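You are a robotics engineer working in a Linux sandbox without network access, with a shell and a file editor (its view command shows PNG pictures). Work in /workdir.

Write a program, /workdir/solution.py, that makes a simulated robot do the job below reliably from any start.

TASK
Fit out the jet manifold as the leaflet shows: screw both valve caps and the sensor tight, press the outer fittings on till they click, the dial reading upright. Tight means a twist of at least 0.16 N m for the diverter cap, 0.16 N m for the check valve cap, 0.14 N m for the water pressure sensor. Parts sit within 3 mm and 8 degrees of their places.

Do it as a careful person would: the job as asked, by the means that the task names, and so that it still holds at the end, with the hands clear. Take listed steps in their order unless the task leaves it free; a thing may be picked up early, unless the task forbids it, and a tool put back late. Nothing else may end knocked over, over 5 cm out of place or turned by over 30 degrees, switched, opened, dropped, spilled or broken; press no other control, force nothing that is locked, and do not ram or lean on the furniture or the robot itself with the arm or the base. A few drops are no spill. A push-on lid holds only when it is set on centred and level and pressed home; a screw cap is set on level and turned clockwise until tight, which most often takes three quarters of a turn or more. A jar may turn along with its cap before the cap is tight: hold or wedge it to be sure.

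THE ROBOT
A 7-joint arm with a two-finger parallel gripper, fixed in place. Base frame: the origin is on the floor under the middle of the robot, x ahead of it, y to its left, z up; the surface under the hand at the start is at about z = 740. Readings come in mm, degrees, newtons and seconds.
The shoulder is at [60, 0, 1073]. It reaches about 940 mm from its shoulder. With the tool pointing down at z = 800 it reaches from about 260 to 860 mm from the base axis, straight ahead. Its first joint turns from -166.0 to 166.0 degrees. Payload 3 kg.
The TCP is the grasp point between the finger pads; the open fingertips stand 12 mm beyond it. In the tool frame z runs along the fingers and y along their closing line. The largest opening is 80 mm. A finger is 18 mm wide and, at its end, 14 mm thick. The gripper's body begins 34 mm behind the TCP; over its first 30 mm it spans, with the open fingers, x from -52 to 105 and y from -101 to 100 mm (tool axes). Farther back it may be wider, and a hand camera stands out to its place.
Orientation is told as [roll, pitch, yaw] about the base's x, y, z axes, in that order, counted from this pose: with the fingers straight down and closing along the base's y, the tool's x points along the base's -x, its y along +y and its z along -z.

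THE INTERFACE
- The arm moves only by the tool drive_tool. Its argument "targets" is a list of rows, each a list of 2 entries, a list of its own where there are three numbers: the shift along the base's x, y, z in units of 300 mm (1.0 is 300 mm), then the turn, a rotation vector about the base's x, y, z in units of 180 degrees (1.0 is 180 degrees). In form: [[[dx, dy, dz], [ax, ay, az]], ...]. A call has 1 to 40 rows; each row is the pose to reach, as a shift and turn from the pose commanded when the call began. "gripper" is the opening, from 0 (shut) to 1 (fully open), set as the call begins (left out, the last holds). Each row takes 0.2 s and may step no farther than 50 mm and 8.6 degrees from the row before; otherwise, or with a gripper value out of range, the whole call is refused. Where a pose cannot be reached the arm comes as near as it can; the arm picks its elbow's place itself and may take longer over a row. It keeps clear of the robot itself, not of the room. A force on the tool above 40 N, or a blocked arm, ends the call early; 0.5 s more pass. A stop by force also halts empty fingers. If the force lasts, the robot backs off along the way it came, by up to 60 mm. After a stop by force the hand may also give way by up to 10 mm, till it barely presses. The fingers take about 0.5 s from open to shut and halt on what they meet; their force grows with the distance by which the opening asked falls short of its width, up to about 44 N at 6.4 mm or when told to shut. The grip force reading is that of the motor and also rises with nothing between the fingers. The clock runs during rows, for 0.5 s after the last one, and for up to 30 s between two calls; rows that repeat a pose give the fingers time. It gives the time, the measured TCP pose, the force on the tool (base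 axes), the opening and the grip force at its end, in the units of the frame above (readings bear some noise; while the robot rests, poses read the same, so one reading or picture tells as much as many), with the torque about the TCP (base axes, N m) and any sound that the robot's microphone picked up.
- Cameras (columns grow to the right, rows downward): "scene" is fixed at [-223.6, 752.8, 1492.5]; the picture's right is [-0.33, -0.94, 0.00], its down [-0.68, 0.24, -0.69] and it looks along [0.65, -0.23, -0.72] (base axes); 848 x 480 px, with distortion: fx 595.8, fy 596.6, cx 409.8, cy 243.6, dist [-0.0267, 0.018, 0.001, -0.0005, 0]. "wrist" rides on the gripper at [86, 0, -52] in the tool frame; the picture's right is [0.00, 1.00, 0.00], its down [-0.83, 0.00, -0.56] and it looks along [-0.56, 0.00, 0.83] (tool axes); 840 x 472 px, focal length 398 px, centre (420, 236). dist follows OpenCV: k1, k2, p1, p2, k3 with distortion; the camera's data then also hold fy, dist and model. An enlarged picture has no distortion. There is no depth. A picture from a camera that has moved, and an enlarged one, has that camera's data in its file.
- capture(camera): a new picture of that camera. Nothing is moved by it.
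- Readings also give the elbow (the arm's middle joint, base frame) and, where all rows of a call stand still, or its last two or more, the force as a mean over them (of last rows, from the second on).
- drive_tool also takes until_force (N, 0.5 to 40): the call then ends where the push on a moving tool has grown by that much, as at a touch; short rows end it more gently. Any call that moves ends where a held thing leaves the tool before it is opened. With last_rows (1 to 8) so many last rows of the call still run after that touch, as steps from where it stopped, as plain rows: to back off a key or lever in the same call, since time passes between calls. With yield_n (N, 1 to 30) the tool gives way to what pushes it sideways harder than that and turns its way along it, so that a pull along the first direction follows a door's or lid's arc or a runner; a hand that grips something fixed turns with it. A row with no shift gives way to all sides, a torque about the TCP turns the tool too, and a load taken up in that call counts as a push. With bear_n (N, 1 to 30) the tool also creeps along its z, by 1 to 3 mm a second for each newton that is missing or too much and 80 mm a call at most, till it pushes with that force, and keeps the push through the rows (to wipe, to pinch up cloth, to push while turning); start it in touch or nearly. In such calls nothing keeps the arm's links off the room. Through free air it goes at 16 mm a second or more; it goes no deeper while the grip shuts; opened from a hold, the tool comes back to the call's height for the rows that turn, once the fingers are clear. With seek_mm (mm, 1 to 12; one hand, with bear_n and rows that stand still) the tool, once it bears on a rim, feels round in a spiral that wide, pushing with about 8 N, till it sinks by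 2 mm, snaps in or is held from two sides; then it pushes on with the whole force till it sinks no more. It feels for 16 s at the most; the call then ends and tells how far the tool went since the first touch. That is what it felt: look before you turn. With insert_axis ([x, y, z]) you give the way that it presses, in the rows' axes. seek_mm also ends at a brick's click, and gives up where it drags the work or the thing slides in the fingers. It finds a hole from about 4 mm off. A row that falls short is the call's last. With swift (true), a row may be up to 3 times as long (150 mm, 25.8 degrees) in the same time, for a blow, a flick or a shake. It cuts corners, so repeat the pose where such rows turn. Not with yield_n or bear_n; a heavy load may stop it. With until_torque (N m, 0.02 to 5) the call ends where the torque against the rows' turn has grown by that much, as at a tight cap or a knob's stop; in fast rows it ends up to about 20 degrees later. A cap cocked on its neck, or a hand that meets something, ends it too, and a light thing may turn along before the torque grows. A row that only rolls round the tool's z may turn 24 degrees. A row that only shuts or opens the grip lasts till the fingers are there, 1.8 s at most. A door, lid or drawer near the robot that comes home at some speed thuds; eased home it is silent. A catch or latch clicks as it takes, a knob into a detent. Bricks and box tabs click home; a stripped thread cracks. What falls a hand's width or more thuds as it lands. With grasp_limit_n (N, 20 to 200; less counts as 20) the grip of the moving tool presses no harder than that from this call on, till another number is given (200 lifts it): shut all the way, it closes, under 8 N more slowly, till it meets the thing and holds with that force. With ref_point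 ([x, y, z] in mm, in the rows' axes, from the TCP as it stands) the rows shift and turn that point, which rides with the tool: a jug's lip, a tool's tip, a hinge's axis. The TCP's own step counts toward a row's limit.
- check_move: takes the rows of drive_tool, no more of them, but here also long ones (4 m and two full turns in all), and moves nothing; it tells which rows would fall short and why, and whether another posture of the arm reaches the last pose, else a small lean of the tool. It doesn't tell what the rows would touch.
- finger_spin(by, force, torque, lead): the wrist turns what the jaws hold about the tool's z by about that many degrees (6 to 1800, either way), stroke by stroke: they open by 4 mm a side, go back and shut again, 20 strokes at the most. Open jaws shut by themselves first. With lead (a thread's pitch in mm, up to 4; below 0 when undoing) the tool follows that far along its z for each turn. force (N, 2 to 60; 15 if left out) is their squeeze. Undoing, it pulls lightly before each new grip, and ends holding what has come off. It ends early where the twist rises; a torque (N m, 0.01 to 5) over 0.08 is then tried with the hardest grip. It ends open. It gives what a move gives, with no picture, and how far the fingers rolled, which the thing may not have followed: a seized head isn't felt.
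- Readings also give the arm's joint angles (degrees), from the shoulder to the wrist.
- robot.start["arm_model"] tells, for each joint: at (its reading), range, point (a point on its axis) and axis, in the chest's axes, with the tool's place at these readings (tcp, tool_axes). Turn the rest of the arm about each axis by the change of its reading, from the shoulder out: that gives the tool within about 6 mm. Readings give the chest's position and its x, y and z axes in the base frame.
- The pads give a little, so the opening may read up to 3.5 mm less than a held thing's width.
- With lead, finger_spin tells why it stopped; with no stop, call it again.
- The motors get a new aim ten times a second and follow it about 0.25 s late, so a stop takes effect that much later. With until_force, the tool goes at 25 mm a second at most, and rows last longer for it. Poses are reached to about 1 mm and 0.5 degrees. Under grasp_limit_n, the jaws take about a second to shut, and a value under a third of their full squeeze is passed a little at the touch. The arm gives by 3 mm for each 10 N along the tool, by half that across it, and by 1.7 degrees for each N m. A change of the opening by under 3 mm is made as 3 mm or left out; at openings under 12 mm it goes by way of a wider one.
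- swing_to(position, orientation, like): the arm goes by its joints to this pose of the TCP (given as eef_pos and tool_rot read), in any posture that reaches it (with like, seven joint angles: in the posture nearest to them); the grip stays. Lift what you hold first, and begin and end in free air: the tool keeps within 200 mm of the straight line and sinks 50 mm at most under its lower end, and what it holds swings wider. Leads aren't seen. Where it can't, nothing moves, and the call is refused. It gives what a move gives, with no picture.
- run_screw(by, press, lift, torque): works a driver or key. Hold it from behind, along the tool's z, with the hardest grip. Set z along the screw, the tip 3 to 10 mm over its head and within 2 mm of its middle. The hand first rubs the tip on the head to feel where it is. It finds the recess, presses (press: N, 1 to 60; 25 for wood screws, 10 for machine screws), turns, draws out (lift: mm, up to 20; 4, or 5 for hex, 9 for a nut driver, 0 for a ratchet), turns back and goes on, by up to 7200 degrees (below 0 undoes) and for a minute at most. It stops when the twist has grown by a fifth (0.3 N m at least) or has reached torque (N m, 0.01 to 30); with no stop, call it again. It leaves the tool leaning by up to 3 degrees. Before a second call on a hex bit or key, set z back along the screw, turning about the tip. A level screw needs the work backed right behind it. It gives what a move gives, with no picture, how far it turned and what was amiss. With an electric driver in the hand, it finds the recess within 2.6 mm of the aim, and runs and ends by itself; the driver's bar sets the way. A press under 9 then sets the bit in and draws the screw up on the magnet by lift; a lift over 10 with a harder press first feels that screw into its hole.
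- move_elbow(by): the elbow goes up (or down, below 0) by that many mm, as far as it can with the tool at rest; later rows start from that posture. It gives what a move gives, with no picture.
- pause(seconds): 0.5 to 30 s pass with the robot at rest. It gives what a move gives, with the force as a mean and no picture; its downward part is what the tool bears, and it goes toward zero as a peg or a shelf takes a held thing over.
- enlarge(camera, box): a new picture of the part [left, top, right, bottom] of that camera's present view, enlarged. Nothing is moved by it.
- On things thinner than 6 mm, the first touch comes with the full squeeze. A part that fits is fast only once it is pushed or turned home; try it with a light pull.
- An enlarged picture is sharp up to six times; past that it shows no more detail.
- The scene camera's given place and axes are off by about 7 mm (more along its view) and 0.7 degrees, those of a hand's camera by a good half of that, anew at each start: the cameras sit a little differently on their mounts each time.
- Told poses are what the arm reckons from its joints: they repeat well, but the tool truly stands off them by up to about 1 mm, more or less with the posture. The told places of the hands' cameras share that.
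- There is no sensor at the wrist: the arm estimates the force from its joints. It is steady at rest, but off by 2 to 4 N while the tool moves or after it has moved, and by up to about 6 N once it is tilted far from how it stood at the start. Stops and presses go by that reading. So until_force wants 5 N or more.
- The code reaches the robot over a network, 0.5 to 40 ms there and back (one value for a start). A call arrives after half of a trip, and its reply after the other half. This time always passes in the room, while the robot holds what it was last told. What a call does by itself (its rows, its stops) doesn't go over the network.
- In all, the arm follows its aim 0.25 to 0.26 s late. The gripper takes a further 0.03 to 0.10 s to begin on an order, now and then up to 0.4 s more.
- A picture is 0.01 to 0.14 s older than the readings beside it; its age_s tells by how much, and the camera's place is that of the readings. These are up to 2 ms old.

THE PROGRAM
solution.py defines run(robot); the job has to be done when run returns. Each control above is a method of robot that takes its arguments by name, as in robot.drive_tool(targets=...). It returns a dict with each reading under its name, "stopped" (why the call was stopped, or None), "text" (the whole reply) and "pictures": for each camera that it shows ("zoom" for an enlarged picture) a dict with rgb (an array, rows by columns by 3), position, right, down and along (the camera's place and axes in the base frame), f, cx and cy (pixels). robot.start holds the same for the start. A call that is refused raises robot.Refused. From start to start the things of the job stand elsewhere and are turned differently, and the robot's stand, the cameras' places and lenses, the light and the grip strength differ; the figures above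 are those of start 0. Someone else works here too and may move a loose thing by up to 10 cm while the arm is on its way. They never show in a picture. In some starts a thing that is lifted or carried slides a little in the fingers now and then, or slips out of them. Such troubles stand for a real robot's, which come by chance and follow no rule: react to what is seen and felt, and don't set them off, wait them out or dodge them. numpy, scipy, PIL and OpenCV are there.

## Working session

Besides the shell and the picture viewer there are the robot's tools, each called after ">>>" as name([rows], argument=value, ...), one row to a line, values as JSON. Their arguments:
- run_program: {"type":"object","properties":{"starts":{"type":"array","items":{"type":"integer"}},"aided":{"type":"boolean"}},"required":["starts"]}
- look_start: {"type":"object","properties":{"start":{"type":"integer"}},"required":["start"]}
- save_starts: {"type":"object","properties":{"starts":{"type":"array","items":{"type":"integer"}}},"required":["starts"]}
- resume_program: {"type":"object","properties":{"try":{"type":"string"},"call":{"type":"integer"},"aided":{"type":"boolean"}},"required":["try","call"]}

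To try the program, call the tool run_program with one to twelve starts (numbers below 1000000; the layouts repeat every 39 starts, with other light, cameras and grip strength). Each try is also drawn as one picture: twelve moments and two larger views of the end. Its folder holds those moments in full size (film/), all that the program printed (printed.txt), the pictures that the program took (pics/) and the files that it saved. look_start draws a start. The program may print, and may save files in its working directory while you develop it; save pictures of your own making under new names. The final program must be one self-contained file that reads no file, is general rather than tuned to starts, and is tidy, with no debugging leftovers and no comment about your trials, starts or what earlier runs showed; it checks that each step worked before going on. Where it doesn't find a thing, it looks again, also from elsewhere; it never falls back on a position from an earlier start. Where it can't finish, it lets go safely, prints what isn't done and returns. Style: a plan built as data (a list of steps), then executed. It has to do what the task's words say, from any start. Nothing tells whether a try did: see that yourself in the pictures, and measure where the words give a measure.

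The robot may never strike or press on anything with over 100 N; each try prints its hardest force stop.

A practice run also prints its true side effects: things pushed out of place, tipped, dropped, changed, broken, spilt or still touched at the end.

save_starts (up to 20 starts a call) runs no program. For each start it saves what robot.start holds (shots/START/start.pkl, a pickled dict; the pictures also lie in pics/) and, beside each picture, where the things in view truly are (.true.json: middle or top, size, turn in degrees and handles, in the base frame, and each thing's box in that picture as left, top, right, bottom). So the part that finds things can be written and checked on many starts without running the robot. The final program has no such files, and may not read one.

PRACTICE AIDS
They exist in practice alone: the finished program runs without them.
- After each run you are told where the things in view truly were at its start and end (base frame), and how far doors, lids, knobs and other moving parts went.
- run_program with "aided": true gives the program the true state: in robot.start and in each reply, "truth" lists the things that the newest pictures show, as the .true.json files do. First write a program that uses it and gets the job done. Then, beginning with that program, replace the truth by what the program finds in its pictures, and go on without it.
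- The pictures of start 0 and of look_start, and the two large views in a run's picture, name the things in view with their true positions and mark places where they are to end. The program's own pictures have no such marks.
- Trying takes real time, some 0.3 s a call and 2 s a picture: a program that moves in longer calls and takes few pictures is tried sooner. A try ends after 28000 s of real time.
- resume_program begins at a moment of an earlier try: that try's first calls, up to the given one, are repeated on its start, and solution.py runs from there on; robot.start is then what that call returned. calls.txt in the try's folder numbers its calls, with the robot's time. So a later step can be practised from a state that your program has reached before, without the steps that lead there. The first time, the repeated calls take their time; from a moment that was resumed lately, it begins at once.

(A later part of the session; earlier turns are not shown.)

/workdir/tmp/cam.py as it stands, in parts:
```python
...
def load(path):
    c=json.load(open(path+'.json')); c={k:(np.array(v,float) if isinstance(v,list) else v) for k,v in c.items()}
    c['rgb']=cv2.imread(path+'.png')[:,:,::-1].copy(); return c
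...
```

View /workdir/tmp/a.png

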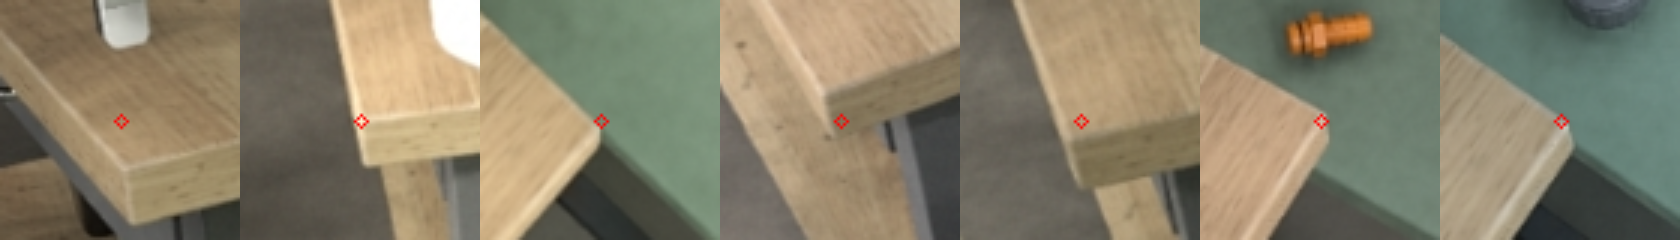

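```bash
cd /workdir && ls -la . dev tmp runs && cat dev/head0.py dev/kin.py dev/exp_arm.py
```

```text
.:
total 44
drwxr-xr-x  8 agent agent 4096 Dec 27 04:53 .
drwxr-xr-x 22 root  root  4096 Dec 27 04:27 ..
drwxr-xr-x  2 agent agent 4096 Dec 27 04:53 dev
drwxr-xr-x  2 agent agent 4096 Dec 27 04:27 pics
drwxr-xr-x  8 agent agent 4096 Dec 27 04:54 runs
drwxr-xr-x 42 agent agent 4096 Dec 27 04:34 shots
-rw-r--r--  1 agent agent 6664 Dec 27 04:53 solution.py
drwxr-xr-x  3 agent agent 4096 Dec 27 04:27 start0
drwxr-xr-x  2 agent agent 4096 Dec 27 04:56 tmp

dev:
total 24
drwxr-xr-x 2 agent agent 4096 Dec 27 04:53 .
drwxr-xr-x 8 agent agent 4096 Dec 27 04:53 ..
-rw-r--r-- 1 agent agent 2074 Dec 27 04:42 base0.py
-rw-r--r-- 1 agent agent 2544 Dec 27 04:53 exp_arm.py
-rw-r--r-- 1 agent agent  577 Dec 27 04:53 head0.py
-rw-r--r-- 1 agent agent 2546 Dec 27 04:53 kin.py

runs:
total 32
drwxr-xr-x 8 agent agent 4096 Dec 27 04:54 .
drwxr-xr-x 8 agent agent 4096 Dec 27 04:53 ..
drwxr-xr-x 4 agent agent 4096 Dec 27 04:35 003_start0
drwxr-xr-x 4 agent agent 4096 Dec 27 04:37 004_start5
drwxr-xr-x 4 agent agent 4096 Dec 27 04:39 005_start5
drwxr-xr-x 4 agent agent 4096 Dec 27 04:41 006_start5
drwxr-xr-x 4 agent agent 4096 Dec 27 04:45 007_start5
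drwxr-xr-x 4 agent agent 4096 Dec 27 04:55 008_start14

tmp:
total 52984
drwxr-xr-x 2 agent agent    4096 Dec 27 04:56 .
drwxr-xr-x 8 agent agent    4096 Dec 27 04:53 ..
-rw-r--r-- 1 agent agent  623855 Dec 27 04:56 L00.png
-rw-r--r-- 1 agent agent  485309 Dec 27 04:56 L01.png
-rw-r--r-- 1 agent agent  483291 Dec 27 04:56 L02.png
-rw-r--r-- 1 agent agent  487329 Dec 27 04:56 L03.png
-rw-r--r-- 1 agent agent  499974 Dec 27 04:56 L04.png
-rw-r--r-- 1 agent agent  482630 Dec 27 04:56 L05.png
-rw-r--r-- 1 agent agent  524785 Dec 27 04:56 L06.png
-rw-r--r-- 1 agent agent  612001 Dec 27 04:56 L07.png
-rw-r--r-- 1 agent agent  628117 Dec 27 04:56 L08.png
-rw-r--r-- 1 agent agent  686420 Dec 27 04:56 L09.png
-rw-r--r-- 1 agent agent  613804 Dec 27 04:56 L10.png
-rw-r--r-- 1 agent agent  657513 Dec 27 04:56 L11.png
-rw-r--r-- 1 agent agent  638319 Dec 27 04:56 L12.png
-rw-r--r-- 1 agent agent  633355 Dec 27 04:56 L13.png
-rw-r--r-- 1 agent agent  681898 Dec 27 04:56 L14.png
-rw-r--r-- 1 agent agent  463757 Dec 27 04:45 L15.png
-rw-r--r-- 1 agent agent  583760 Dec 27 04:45 L16.png
-rw-r--r-- 1 agent agent  471771 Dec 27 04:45 L17.png
-rw-r--r-- 1 agent agent  494669 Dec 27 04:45 L18.png
-rw-r--r-- 1 agent agent  464675 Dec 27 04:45 L19.png
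-rw-r--r-- 1 agent agent  578669 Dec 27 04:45 L20.png
-rw-r--r-- 1 agent agent  477876 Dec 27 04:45 L21.png
-rw-r--r-- 1 agent agent  500475 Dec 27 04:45 L22.png
-rw-r--r-- 1 agent agent  452042 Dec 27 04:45 L23.png
-rw-r--r-- 1 agent agent  580028 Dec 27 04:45 L24.png
-rw-r--r-- 1 agent agent  470138 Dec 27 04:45 L25.png
-rw-r--r-- 1 agent agent  500807 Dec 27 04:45 L26.png
-rw-r--r-- 1 agent agent  447629 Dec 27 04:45 L27.png
-rw-r--r-- 1 agent agent  603998 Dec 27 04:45 L28.png
-rw-r--r-- 1 agent agent  467973 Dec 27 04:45 L29.png
-rw-r--r-- 1 agent agent  486729 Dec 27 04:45 L30.png
-rw-r--r-- 1 agent agent  478708 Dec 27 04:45 L31.png
-rw-r--r-- 1 agent agent  368131 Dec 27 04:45 L32.png
-rw-r--r-- 1 agent agent  397801 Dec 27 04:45 L33.png
-rw-r--r-- 1 agent agent  402090 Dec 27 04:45 L34.png
-rw-r--r-- 1 agent agent  389129 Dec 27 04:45 L35.png
-rw-r--r-- 1 agent agent  376941 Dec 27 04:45 L36.png
-rw-r--r-- 1 agent agent  408431 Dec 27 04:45 L37.png
-rw-r--r-- 1 agent agent  444869 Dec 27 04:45 L38.png
-rw-r--r-- 1 agent agent  450365 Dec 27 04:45 L39.png
-rw-r--r-- 1 agent agent  371566 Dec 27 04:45 L40.png
-rw-r--r-- 1 agent agent  377127 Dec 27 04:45 L41.png
-rw-r--r-- 1 agent agent  360899 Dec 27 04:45 L42.png
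-rw-r--r-- 1 agent agent  394639 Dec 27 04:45 L43.png
-rw-r--r-- 1 agent agent  402457 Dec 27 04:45 L44.png
-rw-r--r-- 1 agent agent  407556 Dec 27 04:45 L45.png
-rw-r--r-- 1 agent agent  437523 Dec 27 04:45 L46.png
-rw-r--r-- 1 agent agent  395567 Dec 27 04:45 L47.png
-rw-r--r-- 1 agent agent  385626 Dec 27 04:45 L48.png
-rw-r--r-- 1 agent agent  394944 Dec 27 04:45 L49.png
-rw-r--r-- 1 agent agent  383638 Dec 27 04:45 L50.png
-rw-r--r-- 1 agent agent  400189 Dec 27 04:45 L51.png
-rw-r--r-- 1 agent agent  401139 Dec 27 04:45 L52.png
-rw-r--r-- 1 agent agent  389884 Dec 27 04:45 L53.png
-rw-r--r-- 1 agent agent  407299 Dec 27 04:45 L54.png
-rw-r--r-- 1 agent agent  358839 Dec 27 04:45 L55.png
-rw-r--r-- 1 agent agent  367960 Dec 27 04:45 L56.png
-rw-r--r-- 1 agent agent  390996 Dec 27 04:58 a.png
-rw-r--r-- 1 agent agent 5184106 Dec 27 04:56 b.png
-rw-r--r-- 1 agent agent     956 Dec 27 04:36 cam.py
-rw-r--r-- 1 agent agent    2744 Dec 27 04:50 findm.py
-rw-r--r-- 1 agent agent    2575 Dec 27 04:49 geo.py
-rw-r--r-- 1 agent agent    2604 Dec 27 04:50 geo2.py
-rw-r--r-- 1 agent agent    3011 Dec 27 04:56 geo3.py
-rw-r--r-- 1 agent agent 6112771 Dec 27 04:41 leaf.png
-rw-r--r-- 1 agent agent 3632555 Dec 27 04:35 m0.png
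-rw-r--r-- 1 agent agent 3905748 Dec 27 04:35 m1.png
-rw-r--r-- 1 agent agent 3839179 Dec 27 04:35 m2.png
-rw-r--r-- 1 agent agent 3866146 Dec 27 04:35 m3.png
-rw-r--r-- 1 agent agent     611 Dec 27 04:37 mont.py
-rw-r--r-- 1 agent agent    2306 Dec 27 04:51 mpose.pkl
-rw-r--r-- 1 agent agent    1001 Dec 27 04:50 ortho.py
-rw-r--r-- 1 agent agent    1260 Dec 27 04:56 rect.py
-rw-r--r-- 1 agent agent    1063 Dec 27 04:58 t.py
-rw-r--r-- 1 agent agent     400 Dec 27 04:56 x14.npy
-rw-r--r-- 1 agent agent     400 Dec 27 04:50 x5.npy
import math, pickle
import cv2
import numpy as np
from scipy.spatial.transform import Rotation
JOINT_MARGIN=np.array([6,6,6,14,6,6,6])
DOWN=np.diag([-1.,1.,-1.]); X,Y,Z=np.eye(3)
def unit(v): return v/np.linalg.norm(v,axis=-1,keepdims=True)
def wrap(a): return (a+180)%360-180
def turn(v): return Rotation.from_rotvec(v,degrees=True).as_matrix()
def rot_of(rpy): return Rotation.from_euler('xyz',rpy,degrees=True).as_matrix()@DOWN
def rpy_of(R): return Rotation.from_matrix(R@DOWN).as_euler('xyz',degrees=True)
def rv(R): return Rotation.from_matrix(R).as_rotvec(degrees=True)
class Kinematics:
    """The arm's joints as a product of turns, for many postures at once."""

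    def __init__(self, start):
        model = start["arm_model"]
        axes = np.array(start["chest axes"], float).T
        origin = np.array(start["chest position"], float)
        self.home = np.array(model["at"], float)
        self.low, self.high = np.array(model["range"], float).T
        self.points = np.array(model["point"]) @ axes.T + origin
        self.axes = unit(np.array(model["axis"]) @ axes.T)
        self.tcp = axes @ model["tcp"] + origin
        self.tool = Rotation.from_matrix(axes @ np.array(model["tool_axes"]).T).as_matrix()

    def forward(self, q):
        """Joint points, joint axes, TCP and tool axes for postures q (n, 7)."""
        rot, shift = np.tile(np.eye(3), (len(q), 1, 1)), np.zeros((len(q), 3))
        points, axes = [], []
        for j in range(7):
            points.append(rot @ self.points[j] + shift)
            axes.append(rot @ self.axes[j])
            rot = rot @ turn(np.outer(q[:, j] - self.home[j], self.axes[j]))
            shift = points[-1] - rot @ self.points[j]
        return np.stack(points, 1), np.stack(axes, 1), rot @ self.tcp + shift, rot @ self.tool

    def inverse(self, p, rot, seed=None):
        """Elbow-up postures for poses p (n, 3), rot (n, 3, 3); and which are reached."""
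        bearing = np.degrees(np.arctan2(p[:, 1], p[:, 0] - self.points[0, 0]))
        q = np.tile([0., 30, 0, 110, 0, 45, 0], (len(p), 1))
        q[:, 0] = bearing
        heading = np.degrees(np.arctan2(-rot[:, 0, 1], rot[:, 1, 1]))
        q[:, 6] = wrap(bearing - heading + 45) - 45
        if seed is not None:
            q[:] = seed
        low, high = self.low + JOINT_MARGIN, self.high - JOINT_MARGIN
        for k in range(45):
            points, axes, tcp, tool = self.forward(q)
            miss = np.hstack([(p - tcp) / 300, Rotation.from_matrix(
                rot @ tool.transpose(0, 2, 1)).as_rotvec()])
            jac = np.concatenate([np.cross(axes, tcp[:, None] - points) / 300, axes], 2)
            pinv = jac @ np.linalg.inv(jac.transpose(0, 2, 1) @ jac + 1e-3 * np.eye(6))
            wish = np.radians(q) * [0, 0, -.5, 0, -.25, 0, 0] * (k < 35)
            miss_left = miss - np.einsum("nji,nj->ni", jac, wish)
            step = np.degrees(wish + np.einsum("nji,ni->nj", pinv, miss_left))
            step /= np.maximum(1, np.abs(step).max(1, keepdims=True) / 15)
            q = np.clip(q + step, low, high)
        return q, np.linalg.norm(miss, axis=1) < 2e-3
def proj(c,P):
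    P=np.asarray(P,float)-c['position']; z=P@c['along']; return np.stack([c['cx']+c['f']*(P@c['right'])/z,c['cy']+c['f']*(P@c['down'])/z],-1)
class Arm:
    def __init__(s,robot):
        s.r=robot; s.k=Kinematics(robot.start); s.take(robot.start); s.pc,s.Rc=s.p,s.R
    def take(s,o):
        s.o=o; s.p=np.array(o['eef_pos'],float); s.R=rot_of(o['tool_rot']); s.q=np.array(o['joint angles']); return o
    def show(s,tag,p=None,R=None):
        o=s.o; p=s.pc if p is None else p; R=s.Rc if R is None else R
        print(tag,'t',o['time'],'p',s.p.round(1),'err',(s.p-p).round(1),rv(s.R@R.T).round(1),'F',o['wrist_force'],'T',o['ft_torque'],'w',o['grip_width'],o['grip_force'],o['stopped'] or '',{k:v for k,v in o.items() if k not in KNOWN})
    def swing(s,p,R):
        q,ok=s.k.inverse(np.array([p],float),R[None])
        s.take(s.r.swing_to(position=[float(v) for v in p],orientation=[float(v) for v in rpy_of(R)],like=[float(v) for v in q[0]])); s.pc,s.Rc=np.array(p,float),R
        s.show('swing'); print('   ik',ok,q[0].round(),s.q.round())
    def go(s,p,R=None,step=30,ang=6,hold=0,**k):
        R=s.Rc if R is None else R; p=np.array(p,float)
        d=p-s.pc; w=rv(R@s.Rc.T); n=max(1,math.ceil(np.linalg.norm(d)/step),math.ceil(np.linalg.norm(w)/ang))
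        f=[i/n for i in range(1,n+1)]+[1]*hold
        o=s.take(s.r.drive_tool(targets=[[list(map(float,d*i/300)),list(map(float,w*i/180))] for i in f],**k))
        s.pc,s.Rc=p,R; s.show('go')
        if o['stopped']: s.pc,s.Rc=s.p,s.R
        return o
    def pause(s,t=.5): s.take(s.r.pause(seconds=t)); s.show('pause')
    def look(s,P,yaw,el,dist):
        R=turn(Z*yaw)@turn(Y*(el-56))@DOWN
        s.swing(np.array(P,float)-R@np.array([-0.562,0,0.827])*dist-R@np.array([86,0,-52.]),R)
    def shot(s,P=None,w=280):
        if P is None: o=s.r.capture(camera='wrist')
        else:
            A=s.R@np.array([[0,1,0],[-.827,0,-.562],[-.562,0,.827]]).T
            u,v=proj(dict(position=s.p+s.R@[86,0,-52],right=A[:,0],down=A[:,1],along=A[:,2],f=397.7,cx=420,cy=236),P); h=w*472/840
            u=min(max(u,w/2),840-w/2); v=min(max(v,h/2),472-h/2)
            o=s.r.enlarge(camera='wrist',box=[int(u-w/2),int(v-h/2),int(u+w/2),int(v+h/2)])
        LOG.append((P,s.p.copy(),s.R.copy(),list(o['pictures'].values())[0])); return o
LOG=[]
KNOWN={'stopped','text','time','eef_pos','tool_rot','wrist_force','ft_torque','grip_width','grip_force','joint angles','elbow',"joints allow a turn about the tool's z of",'chest position','chest axes','pictures','truth'}
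```

View /workdir/start0/pics/000_scene.png

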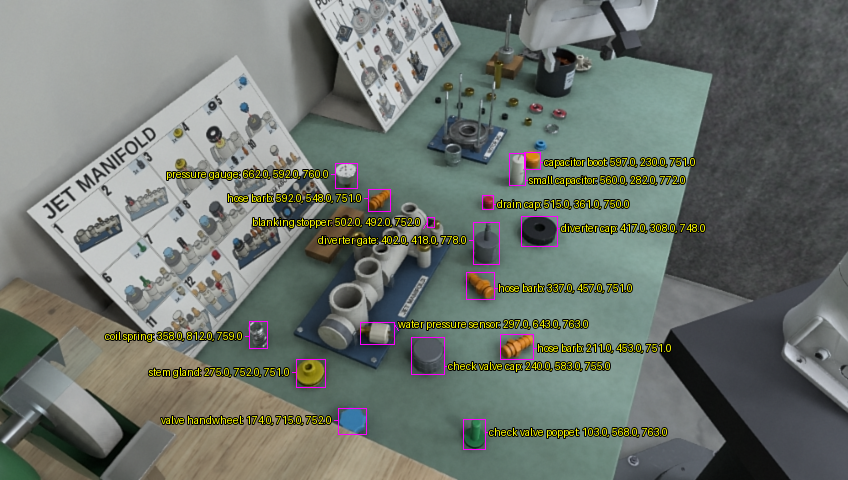

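View /workdir/tmp/leaf.png

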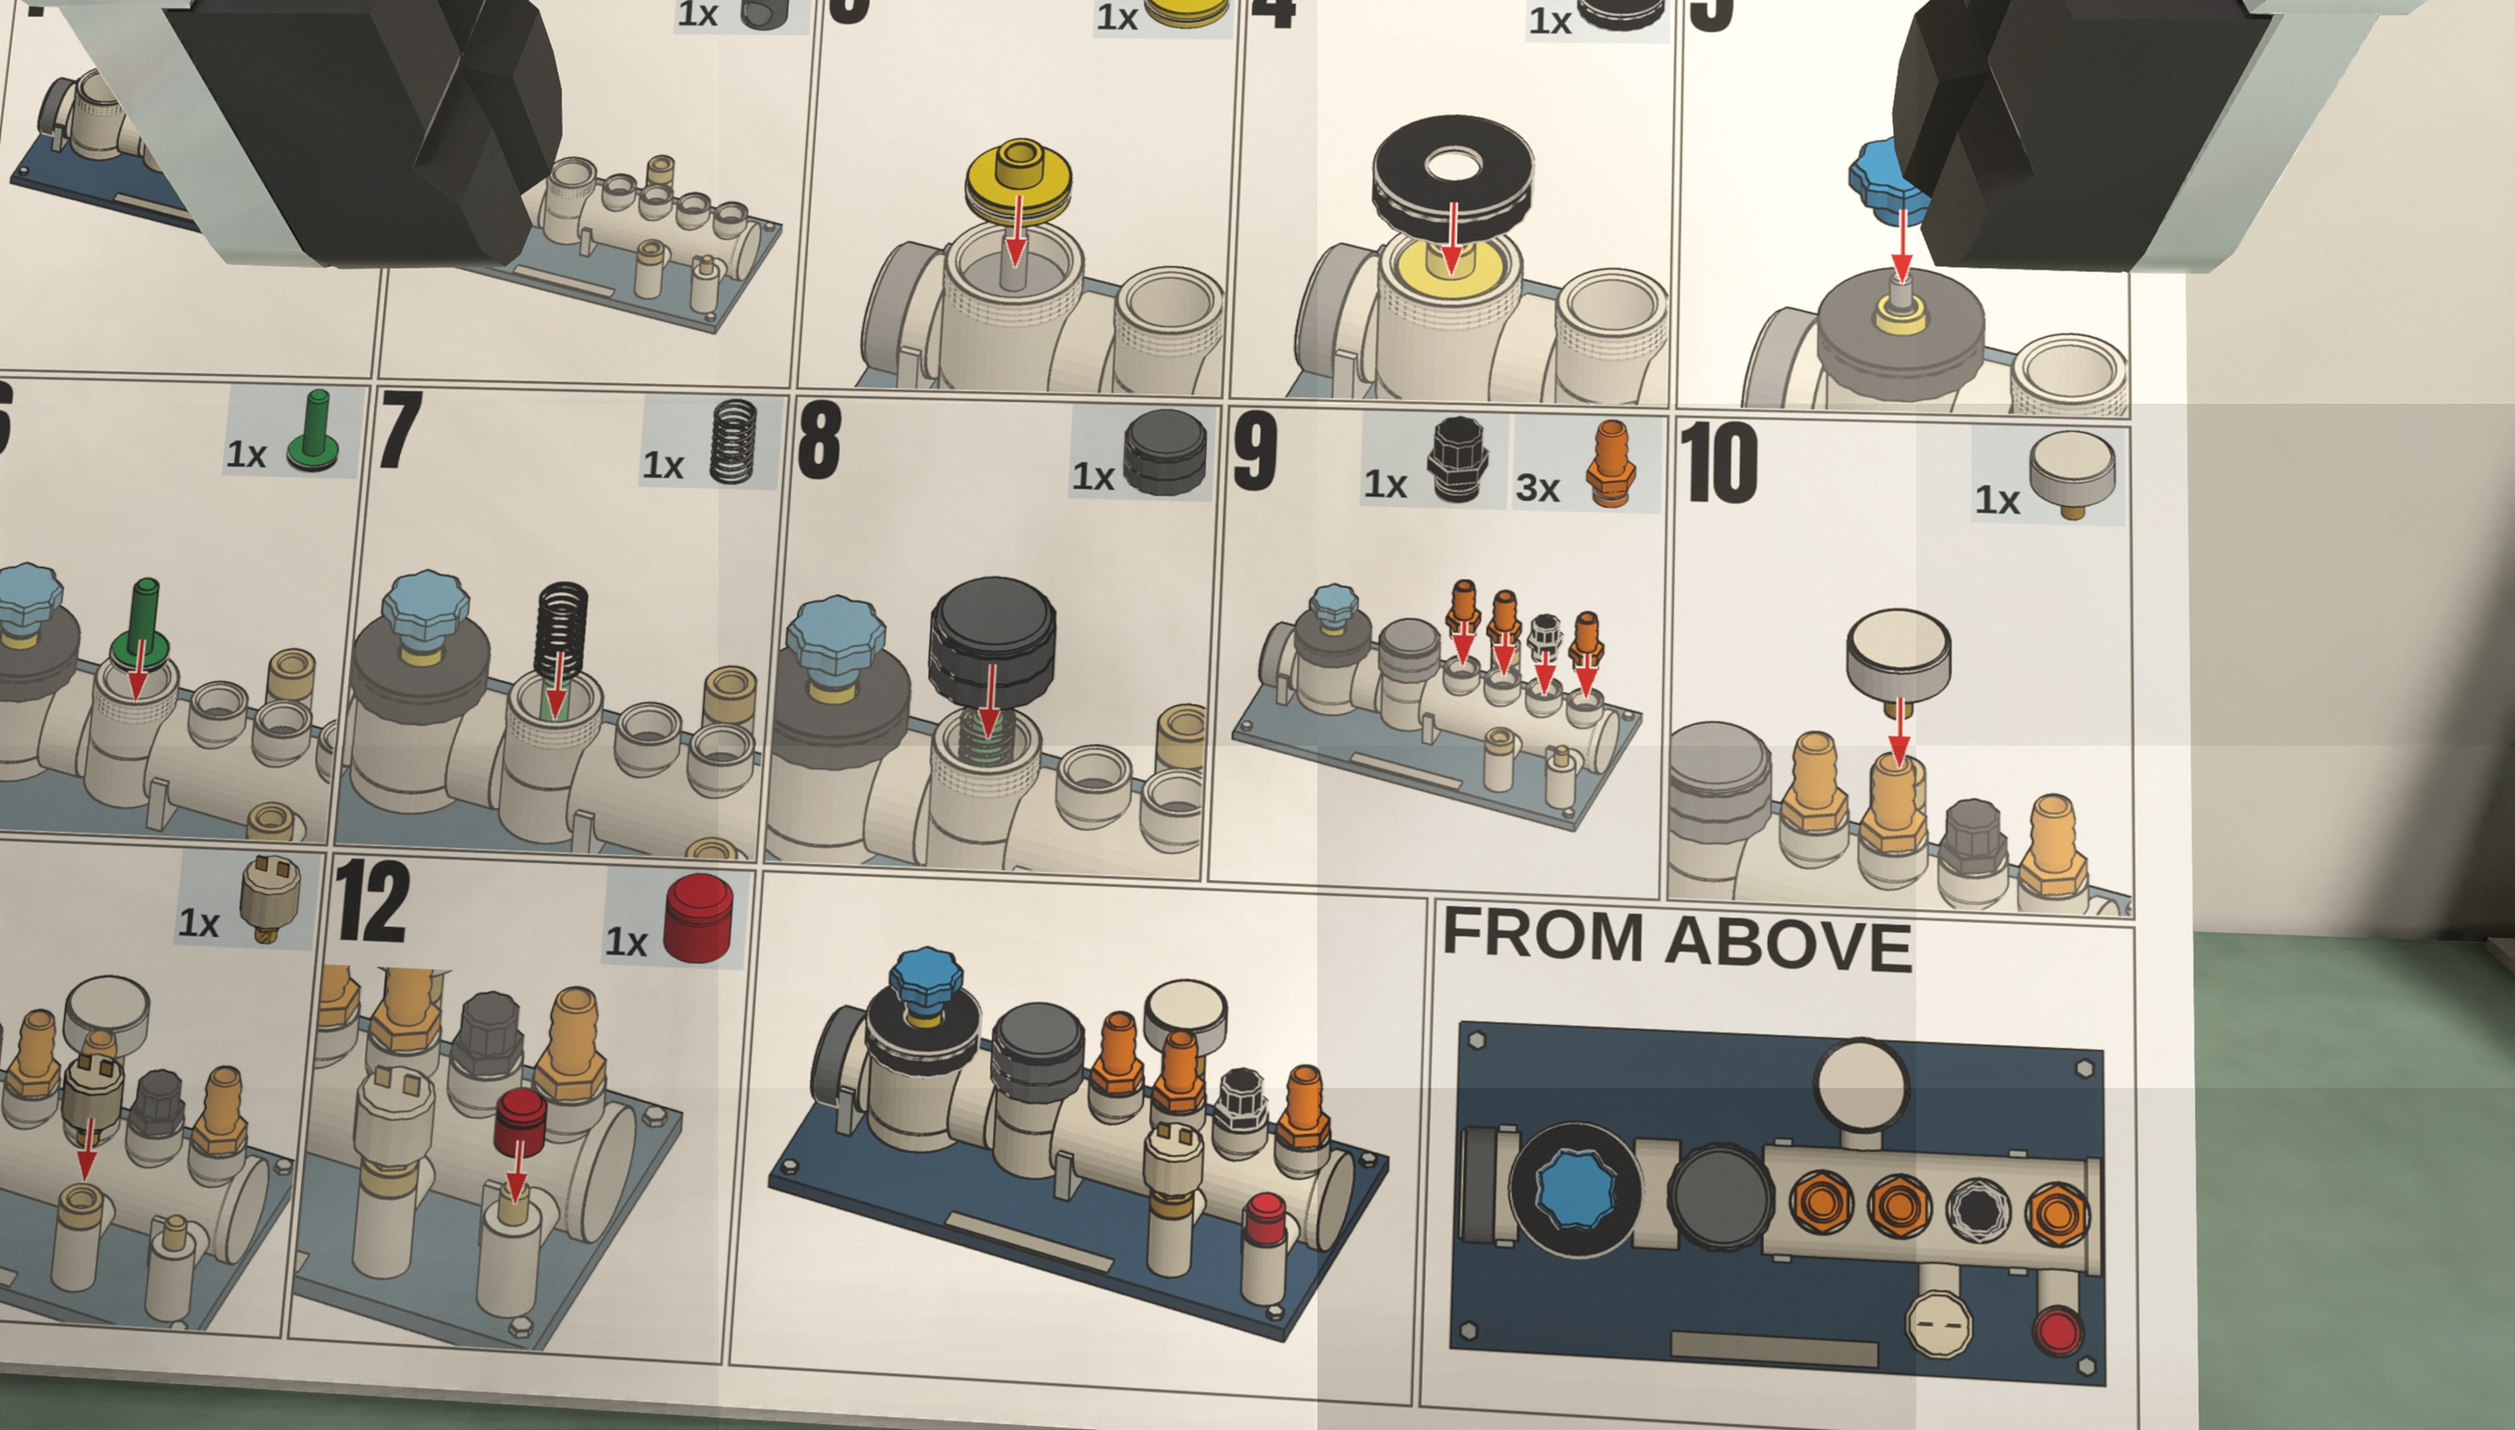

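```bash
cd /workdir && ls shots/5 shots/5/pics && cat tmp/cam.py tmp/geo3.py tmp/findm.py && python3 -c "
import json,numpy as np,glob
for s,M in ((5,(714.9,35.6,-89.9)),(14,(714.85,136.64,-90.03))):
    t=json.load(open(glob.glob(f'shots/{s}/pics/*scene.true.json')[0]))
    t=t if isinstance(t,list) else t[list(t)[0]]
    print(t[0])
    c,sn=np.cos(np.radians(M[2])),np.sin(np.radians(M[2]))
    for o in t:
        d=np.array(o.get('centre',o.get('middle')))-[M[0],M[1],740]
        print(o['name'],np.round([c*d[0]+sn*d[1],-sn*d[0]+c*d[1],d[2]]),o.get('yaw'),o.get('tilt'),o['size'])
"
```

```text
shots/5:
pics
start.pkl

shots/5/pics:
000_scene.json
000_scene.png
000_scene.true.json
000_wrist.json
000_wrist.png
000_wrist.true.json
import numpy as np, cv2, json, pickle
def load(path):
    c=json.load(open(path+'.json')); c={k:(np.array(v,float) if isinstance(v,list) else v) for k,v in c.items()}
    c['rgb']=cv2.imread(path+'.png')[:,:,::-1].copy(); return c
def ray(c,u,v):
    x=(u-c['cx'])/c['f']; y=(v-c['cy'])/c.get('fy',c['f'])
    if 'dist' in c:
        K=np.array([[c['f'],0,c['cx']],[0,c.get('fy',c['f']),c['cy']],[0,0,1]])
        x,y=cv2.undistortPoints(np.array([[[u,v]]],float),K,np.array(c['dist']))[0,0]
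    return x*c['right']+y*c['down']+c['along']
def onz(c,u,v,z):
    d=ray(c,u,v); return c['position']+d*(z-c['position'][2])/d[2]
def proj(c,P):
    P=np.asarray(P,float)-c['position']; z=P@c['along']; x=P@c['right']/z; y=P@c['down']/z
    if 'dist' in c:
        k1,k2,p1,p2,k3=c['dist']; r=x*x+y*y; g=1+k1*r+k2*r*r+k3*r**3
        x,y=x*g+2*p1*x*y+p2*(r+2*x*x), y*g+p1*(r+2*y*y)+2*p2*x*y
    return np.stack([c['cx']+c['f']*x,c['cy']+c.get('fy',c['f'])*y],-1)
import pickle,cv2,numpy as np,sys
from scipy.optimize import least_squares
from scipy.spatial.transform import Rotation as Rot
log=pickle.load(open('runs/008_start14/log.pkl','rb'))
def campose(c,x):
    A=np.stack([c['right'],c['down'],c['along']],1); p=c['position']+A@x[:3]; return p,A@Rot.from_rotvec(x[3:6],degrees=True).as_matrix()
def pr(c,x,P):
    p,A=campose(c,x); q=(P-p)@A; return np.stack([c['cx']+c['f']*q[...,0]/q[...,2],c['cy']+c['f']*q[...,1]/q[...,2]],-1)
# name: X,Y,Z,r,polarity
C=dict(div=[0,0,71,20.8,1],chk=[64,0,71,14.9,1],P1=[108,0,71,9.8,1],P2=[142,0,71,9.8,1],P3=[176,0,71,9.8,1],P4=[210,0,71,9.8,1])
names=list(C)
th=np.linspace(0,2*np.pi,48,endpoint=False); U=np.stack([np.cos(th),np.sin(th),0*th],1)
def world(x,k,dr=0):
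    g=x[10+4*k:14+4*k]; R=Rot.from_euler('z',x[9],degrees=True).as_matrix()
    return (g[:3]+(g[3]+dr)*U)@R.T+np.r_[x[6:8],740+x[8]]

X0=np.r_[np.zeros(6),715,135,0,-90]
obs=[(7,0,519,275),(7,1,436,276),(7,5,249,278),(8,0,377,280),(8,1,371,209),(8,4,358,23),(9,0,473,76),(9,1,468,164),(9,5,456,304),(14,0,557,88),(14,5,346,91)]
PX=[0,64,108,142,176,210]
def r0(y): return np.concatenate([y[:3]/4,y[3:6]/.4,[y[8]*10]]+[pr(log[i][3],y,Rot.from_euler('z',y[9],degrees=True).apply([PX[k],0,71])+[y[6],y[7],740])-(u,v) for i,k,u,v in obs])
X0=least_squares(r0,X0).x; print(X0.round(2))
x=np.r_[X0,np.concatenate([C[n][:4] for n in names])]
views=[0,7,8,9,14]
G={i:cv2.GaussianBlur(log[i][3]['rgb'].astype(np.float32).mean(2),(0,0),.8) for i in views}
for L in (1.5,1,.7,.7):
    M=[]
    for i in views:
        c=log[i][3]
        for k in range(len(names)):
            a=pr(c,x,world(x,k)); t=np.roll(a,-1,0)-np.roll(a,1,0); n=np.stack([t[:,1],-t[:,0]],1); n/=np.linalg.norm(n,axis=1)[:,None]
            n*=np.sign(((pr(c,x,world(x,k,1))-a)*n).sum(1))[:,None]
            l=int(L*c['f']/270)+1; s=np.arange(-l-1,l+2); q=(a[:,None]+s[None,:,None]*n[:,None]-.5).astype(np.float32)
            pf=cv2.remap(G[i],q[...,0],q[...,1],cv2.INTER_LINEAR); d=np.gradient(pf,axis=1); j=d[:,1:-1].argmax(1)+1; r=np.arange(len(j))
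            y0,y1,y2=d[r,j-1],d[r,j],d[r,j+1]; off=s[j]+np.clip(.5*(y0-y2)/(y0-2*y1+y2-1e-9),-.5,.5)
            ok=(y1>4)&(a[:,0]>l+2)&(a[:,0]<838-l)&(a[:,1]>l+2)&(a[:,1]<470-l)
            if ok.sum()>20: M.append((i,k,ok,a+off[:,None]*n,n))
    def res(y):
        r=[y[:3]/40,y[3:6]/4,[y[8]*100,y[10]*100,y[11]*100,y[11+4*5]*100,(y[10+4*5]-210)*1000],(y[12::4]-70.8)*100]
        for i,k,ok,b,n in M: c=log[i][3]; r.append(((pr(c,y,world(y,k))-b)*n).sum(1)[ok]*270/c['f']*5)
        return np.concatenate(r)
    s=least_squares(res,x,loss='soft_l1',max_nfev=30,x_scale="jac"); x=s.x; print(L,len(M),np.abs(s.fun).mean()/5,x[:10].round(2))
print(x[10:].reshape(-1,4).round(2))
for i in []:
    A=[];B=[]
    for ii,k,ok,b,n in M:
        if i<=ii<i+4: c=log[ii][3]; A.append(n[ok]); B.append(((b-pr(c,x,world(x,k)))*n).sum(1)[ok]*270/c['f'])
    print(i,np.linalg.lstsq(np.vstack(A),np.concatenate(B))[0].round(2))
np.save('tmp/x14.npy',x)
import sys; sys.path.insert(0,'tmp')
from cam import *
from scipy.optimize import minimize
def Rz(a): a=np.radians(a); return np.array([[np.cos(a),-np.sin(a),0],[np.sin(a),np.cos(a),0],[0,0,1]])
def grid(x0,x1,y0,y1,z,s): g=np.mgrid[x0:x1+.1:s,y0:y1+.1:s].reshape(2,-1).T; return np.c_[g,np.full(len(g),z)]
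th=np.linspace(0,2*np.pi,12,endpoint=False)
ring=lambda x,r,z: np.c_[x+r*np.cos(th),r*np.sin(th),np.full(12,z)]
BL=np.vstack([grid(-48,225,-66,-66,8,13),grid(-48,225,66,66,8,13),grid(-48,225,-50,-50,8,20),grid(-48,225,50,50,8,20),grid(-49,-49,-60,60,8,15),grid(225,225,-60,60,8,15)])
GR=np.vstack([grid(-48,225,-79,-79,2,13),grid(-48,225,79,79,2,13),grid(-61,-61,-60,60,2,15),grid(237,237,-60,60,2,15)])
WH=np.vstack([ring(0,23.5,72),ring(64,17.5,72)]+[ring(x,12,72)[::2] for x in (108,142,176,210)]+[grid(90,225,-14,14,56,28),grid(46,130,-64,-64,8,8)])
DK=np.array([[x,0,70] for x in (0,64,108,142,176,210)]*3)
out={}
for i in range(39):
    c=load(f'shots/{i}/pics/000_scene'); T=json.load(open(f'shots/{i}/pics/000_scene.true.json'))['things']
    im=cv2.GaussianBlur(c['rgb'].astype(np.float32),(0,0),.8)+2; l=np.log(im); u=l[...,0]-l[...,1]; v=l[...,2]-l[...,1]
    g=(u+v<-0.15)&(u<-.05)&(v<0.0)
    H,ue,ve=np.histogram2d(u[g],v[g],40,[[-.6,.1],[-.5,.2]]); a,b=np.unravel_index(cv2.GaussianBlur(H,(0,0),1).argmax(),H.shape); u0,v0=ue[a]+.009,ve[b]+.009
    tab=(abs(u-u0)<.05)&(abs(v-v0)<.05); L0=np.median(l[...,1][tab])
    blue=((v-v0>.2)&(u-u0<0)).astype(np.float32); green=((abs(u-u0)<.1)&(abs(v-v0)<.08)).astype(np.float32); white=((u-u0>.13)&(v-v0>0)&(l[...,1]>L0-.05)).astype(np.float32)
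    def score(P,maps):
        s=0
        for Q,m in zip((BL,GR,WH,DK),maps):
            if m is None: continue
            q=proj(c,np.einsum('nij,kj->nki',np.array([Rz(a) for a in P[:,2]]),Q)+np.c_[P[:,:2],np.full(len(P),740)][:,None]).astype(np.float32)-.5
            s=s+cv2.remap(m,q[...,0],q[...,1],cv2.INTER_LINEAR).sum(1)
        return s
    cen=np.array([t['centre'] for t in T if 'size' in t]).mean(0)
    P=np.mgrid[-300:300:20,-300:300:20,-180:0:10].reshape(3,-1).T+[cen[0],cen[1],0]
    m=[cv2.GaussianBlur(k,(0,0),5) for k in (blue,green,white)]+[None]
    p=P[score(P,m).argmax()]
    for sg,st in ((3,5),(1.5,2),(1,.7)):
        m=[cv2.GaussianBlur(k,(0,0),sg) for k in (blue,green,white,-white)]
        P=p+np.mgrid[-4:5,-4:5,-4:5].reshape(3,-1).T*[st,st,st/3]; s=score(P,m); p=P[s.argmax()]
    cap=[t for t in T if t['name']=='small capacitor']
    print(i,np.round([u0,v0,np.exp(L0)],2),p.round(1),s.max().round(),[(((np.array(t['centre'])-np.r_[p[:2],740])@Rz(t['yaw'])).round(),t['yaw']) for t in cap],'robot',(-np.r_[p[:2],0]@Rz(p[2])).round()[:2])
    out[i]=p
pickle.dump(out,open('tmp/mpose.pkl','wb'))Traceback (most recent call last):
  File "<string>", line 6, in <module>
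    print(t[0])
          ~^^^
TypeError: 'float' object is not subscriptable
```

>>> look_start(start=14)

```text
time: 0.0
eef_pos: [384.8, 149.2, 1072.2]
tool_rot: [0.0, 0.0, 0.0]
wrist_force: [0.0, 0.0, 0.0]
ft_torque: [0.0, 0.0, 0.0]
grip_width: 79.9
grip_force: 0.0
joint angles: [23.0, -34.3, 1.5, 151.4, 0.9, 62.9, 23.9]
elbow: [-41.8, -41.0, 1379.8]
chest position: [-0.2, 0.2, 1073.0]
chest axes: [[1.0, 0.0, 0.0], [0.0, 1.0, 0.0], [0.0, 0.0, 1.0]]
pictures: runs/009_start14/pics/000_scene.png, runs/009_start14/pics/000_wrist.png
```

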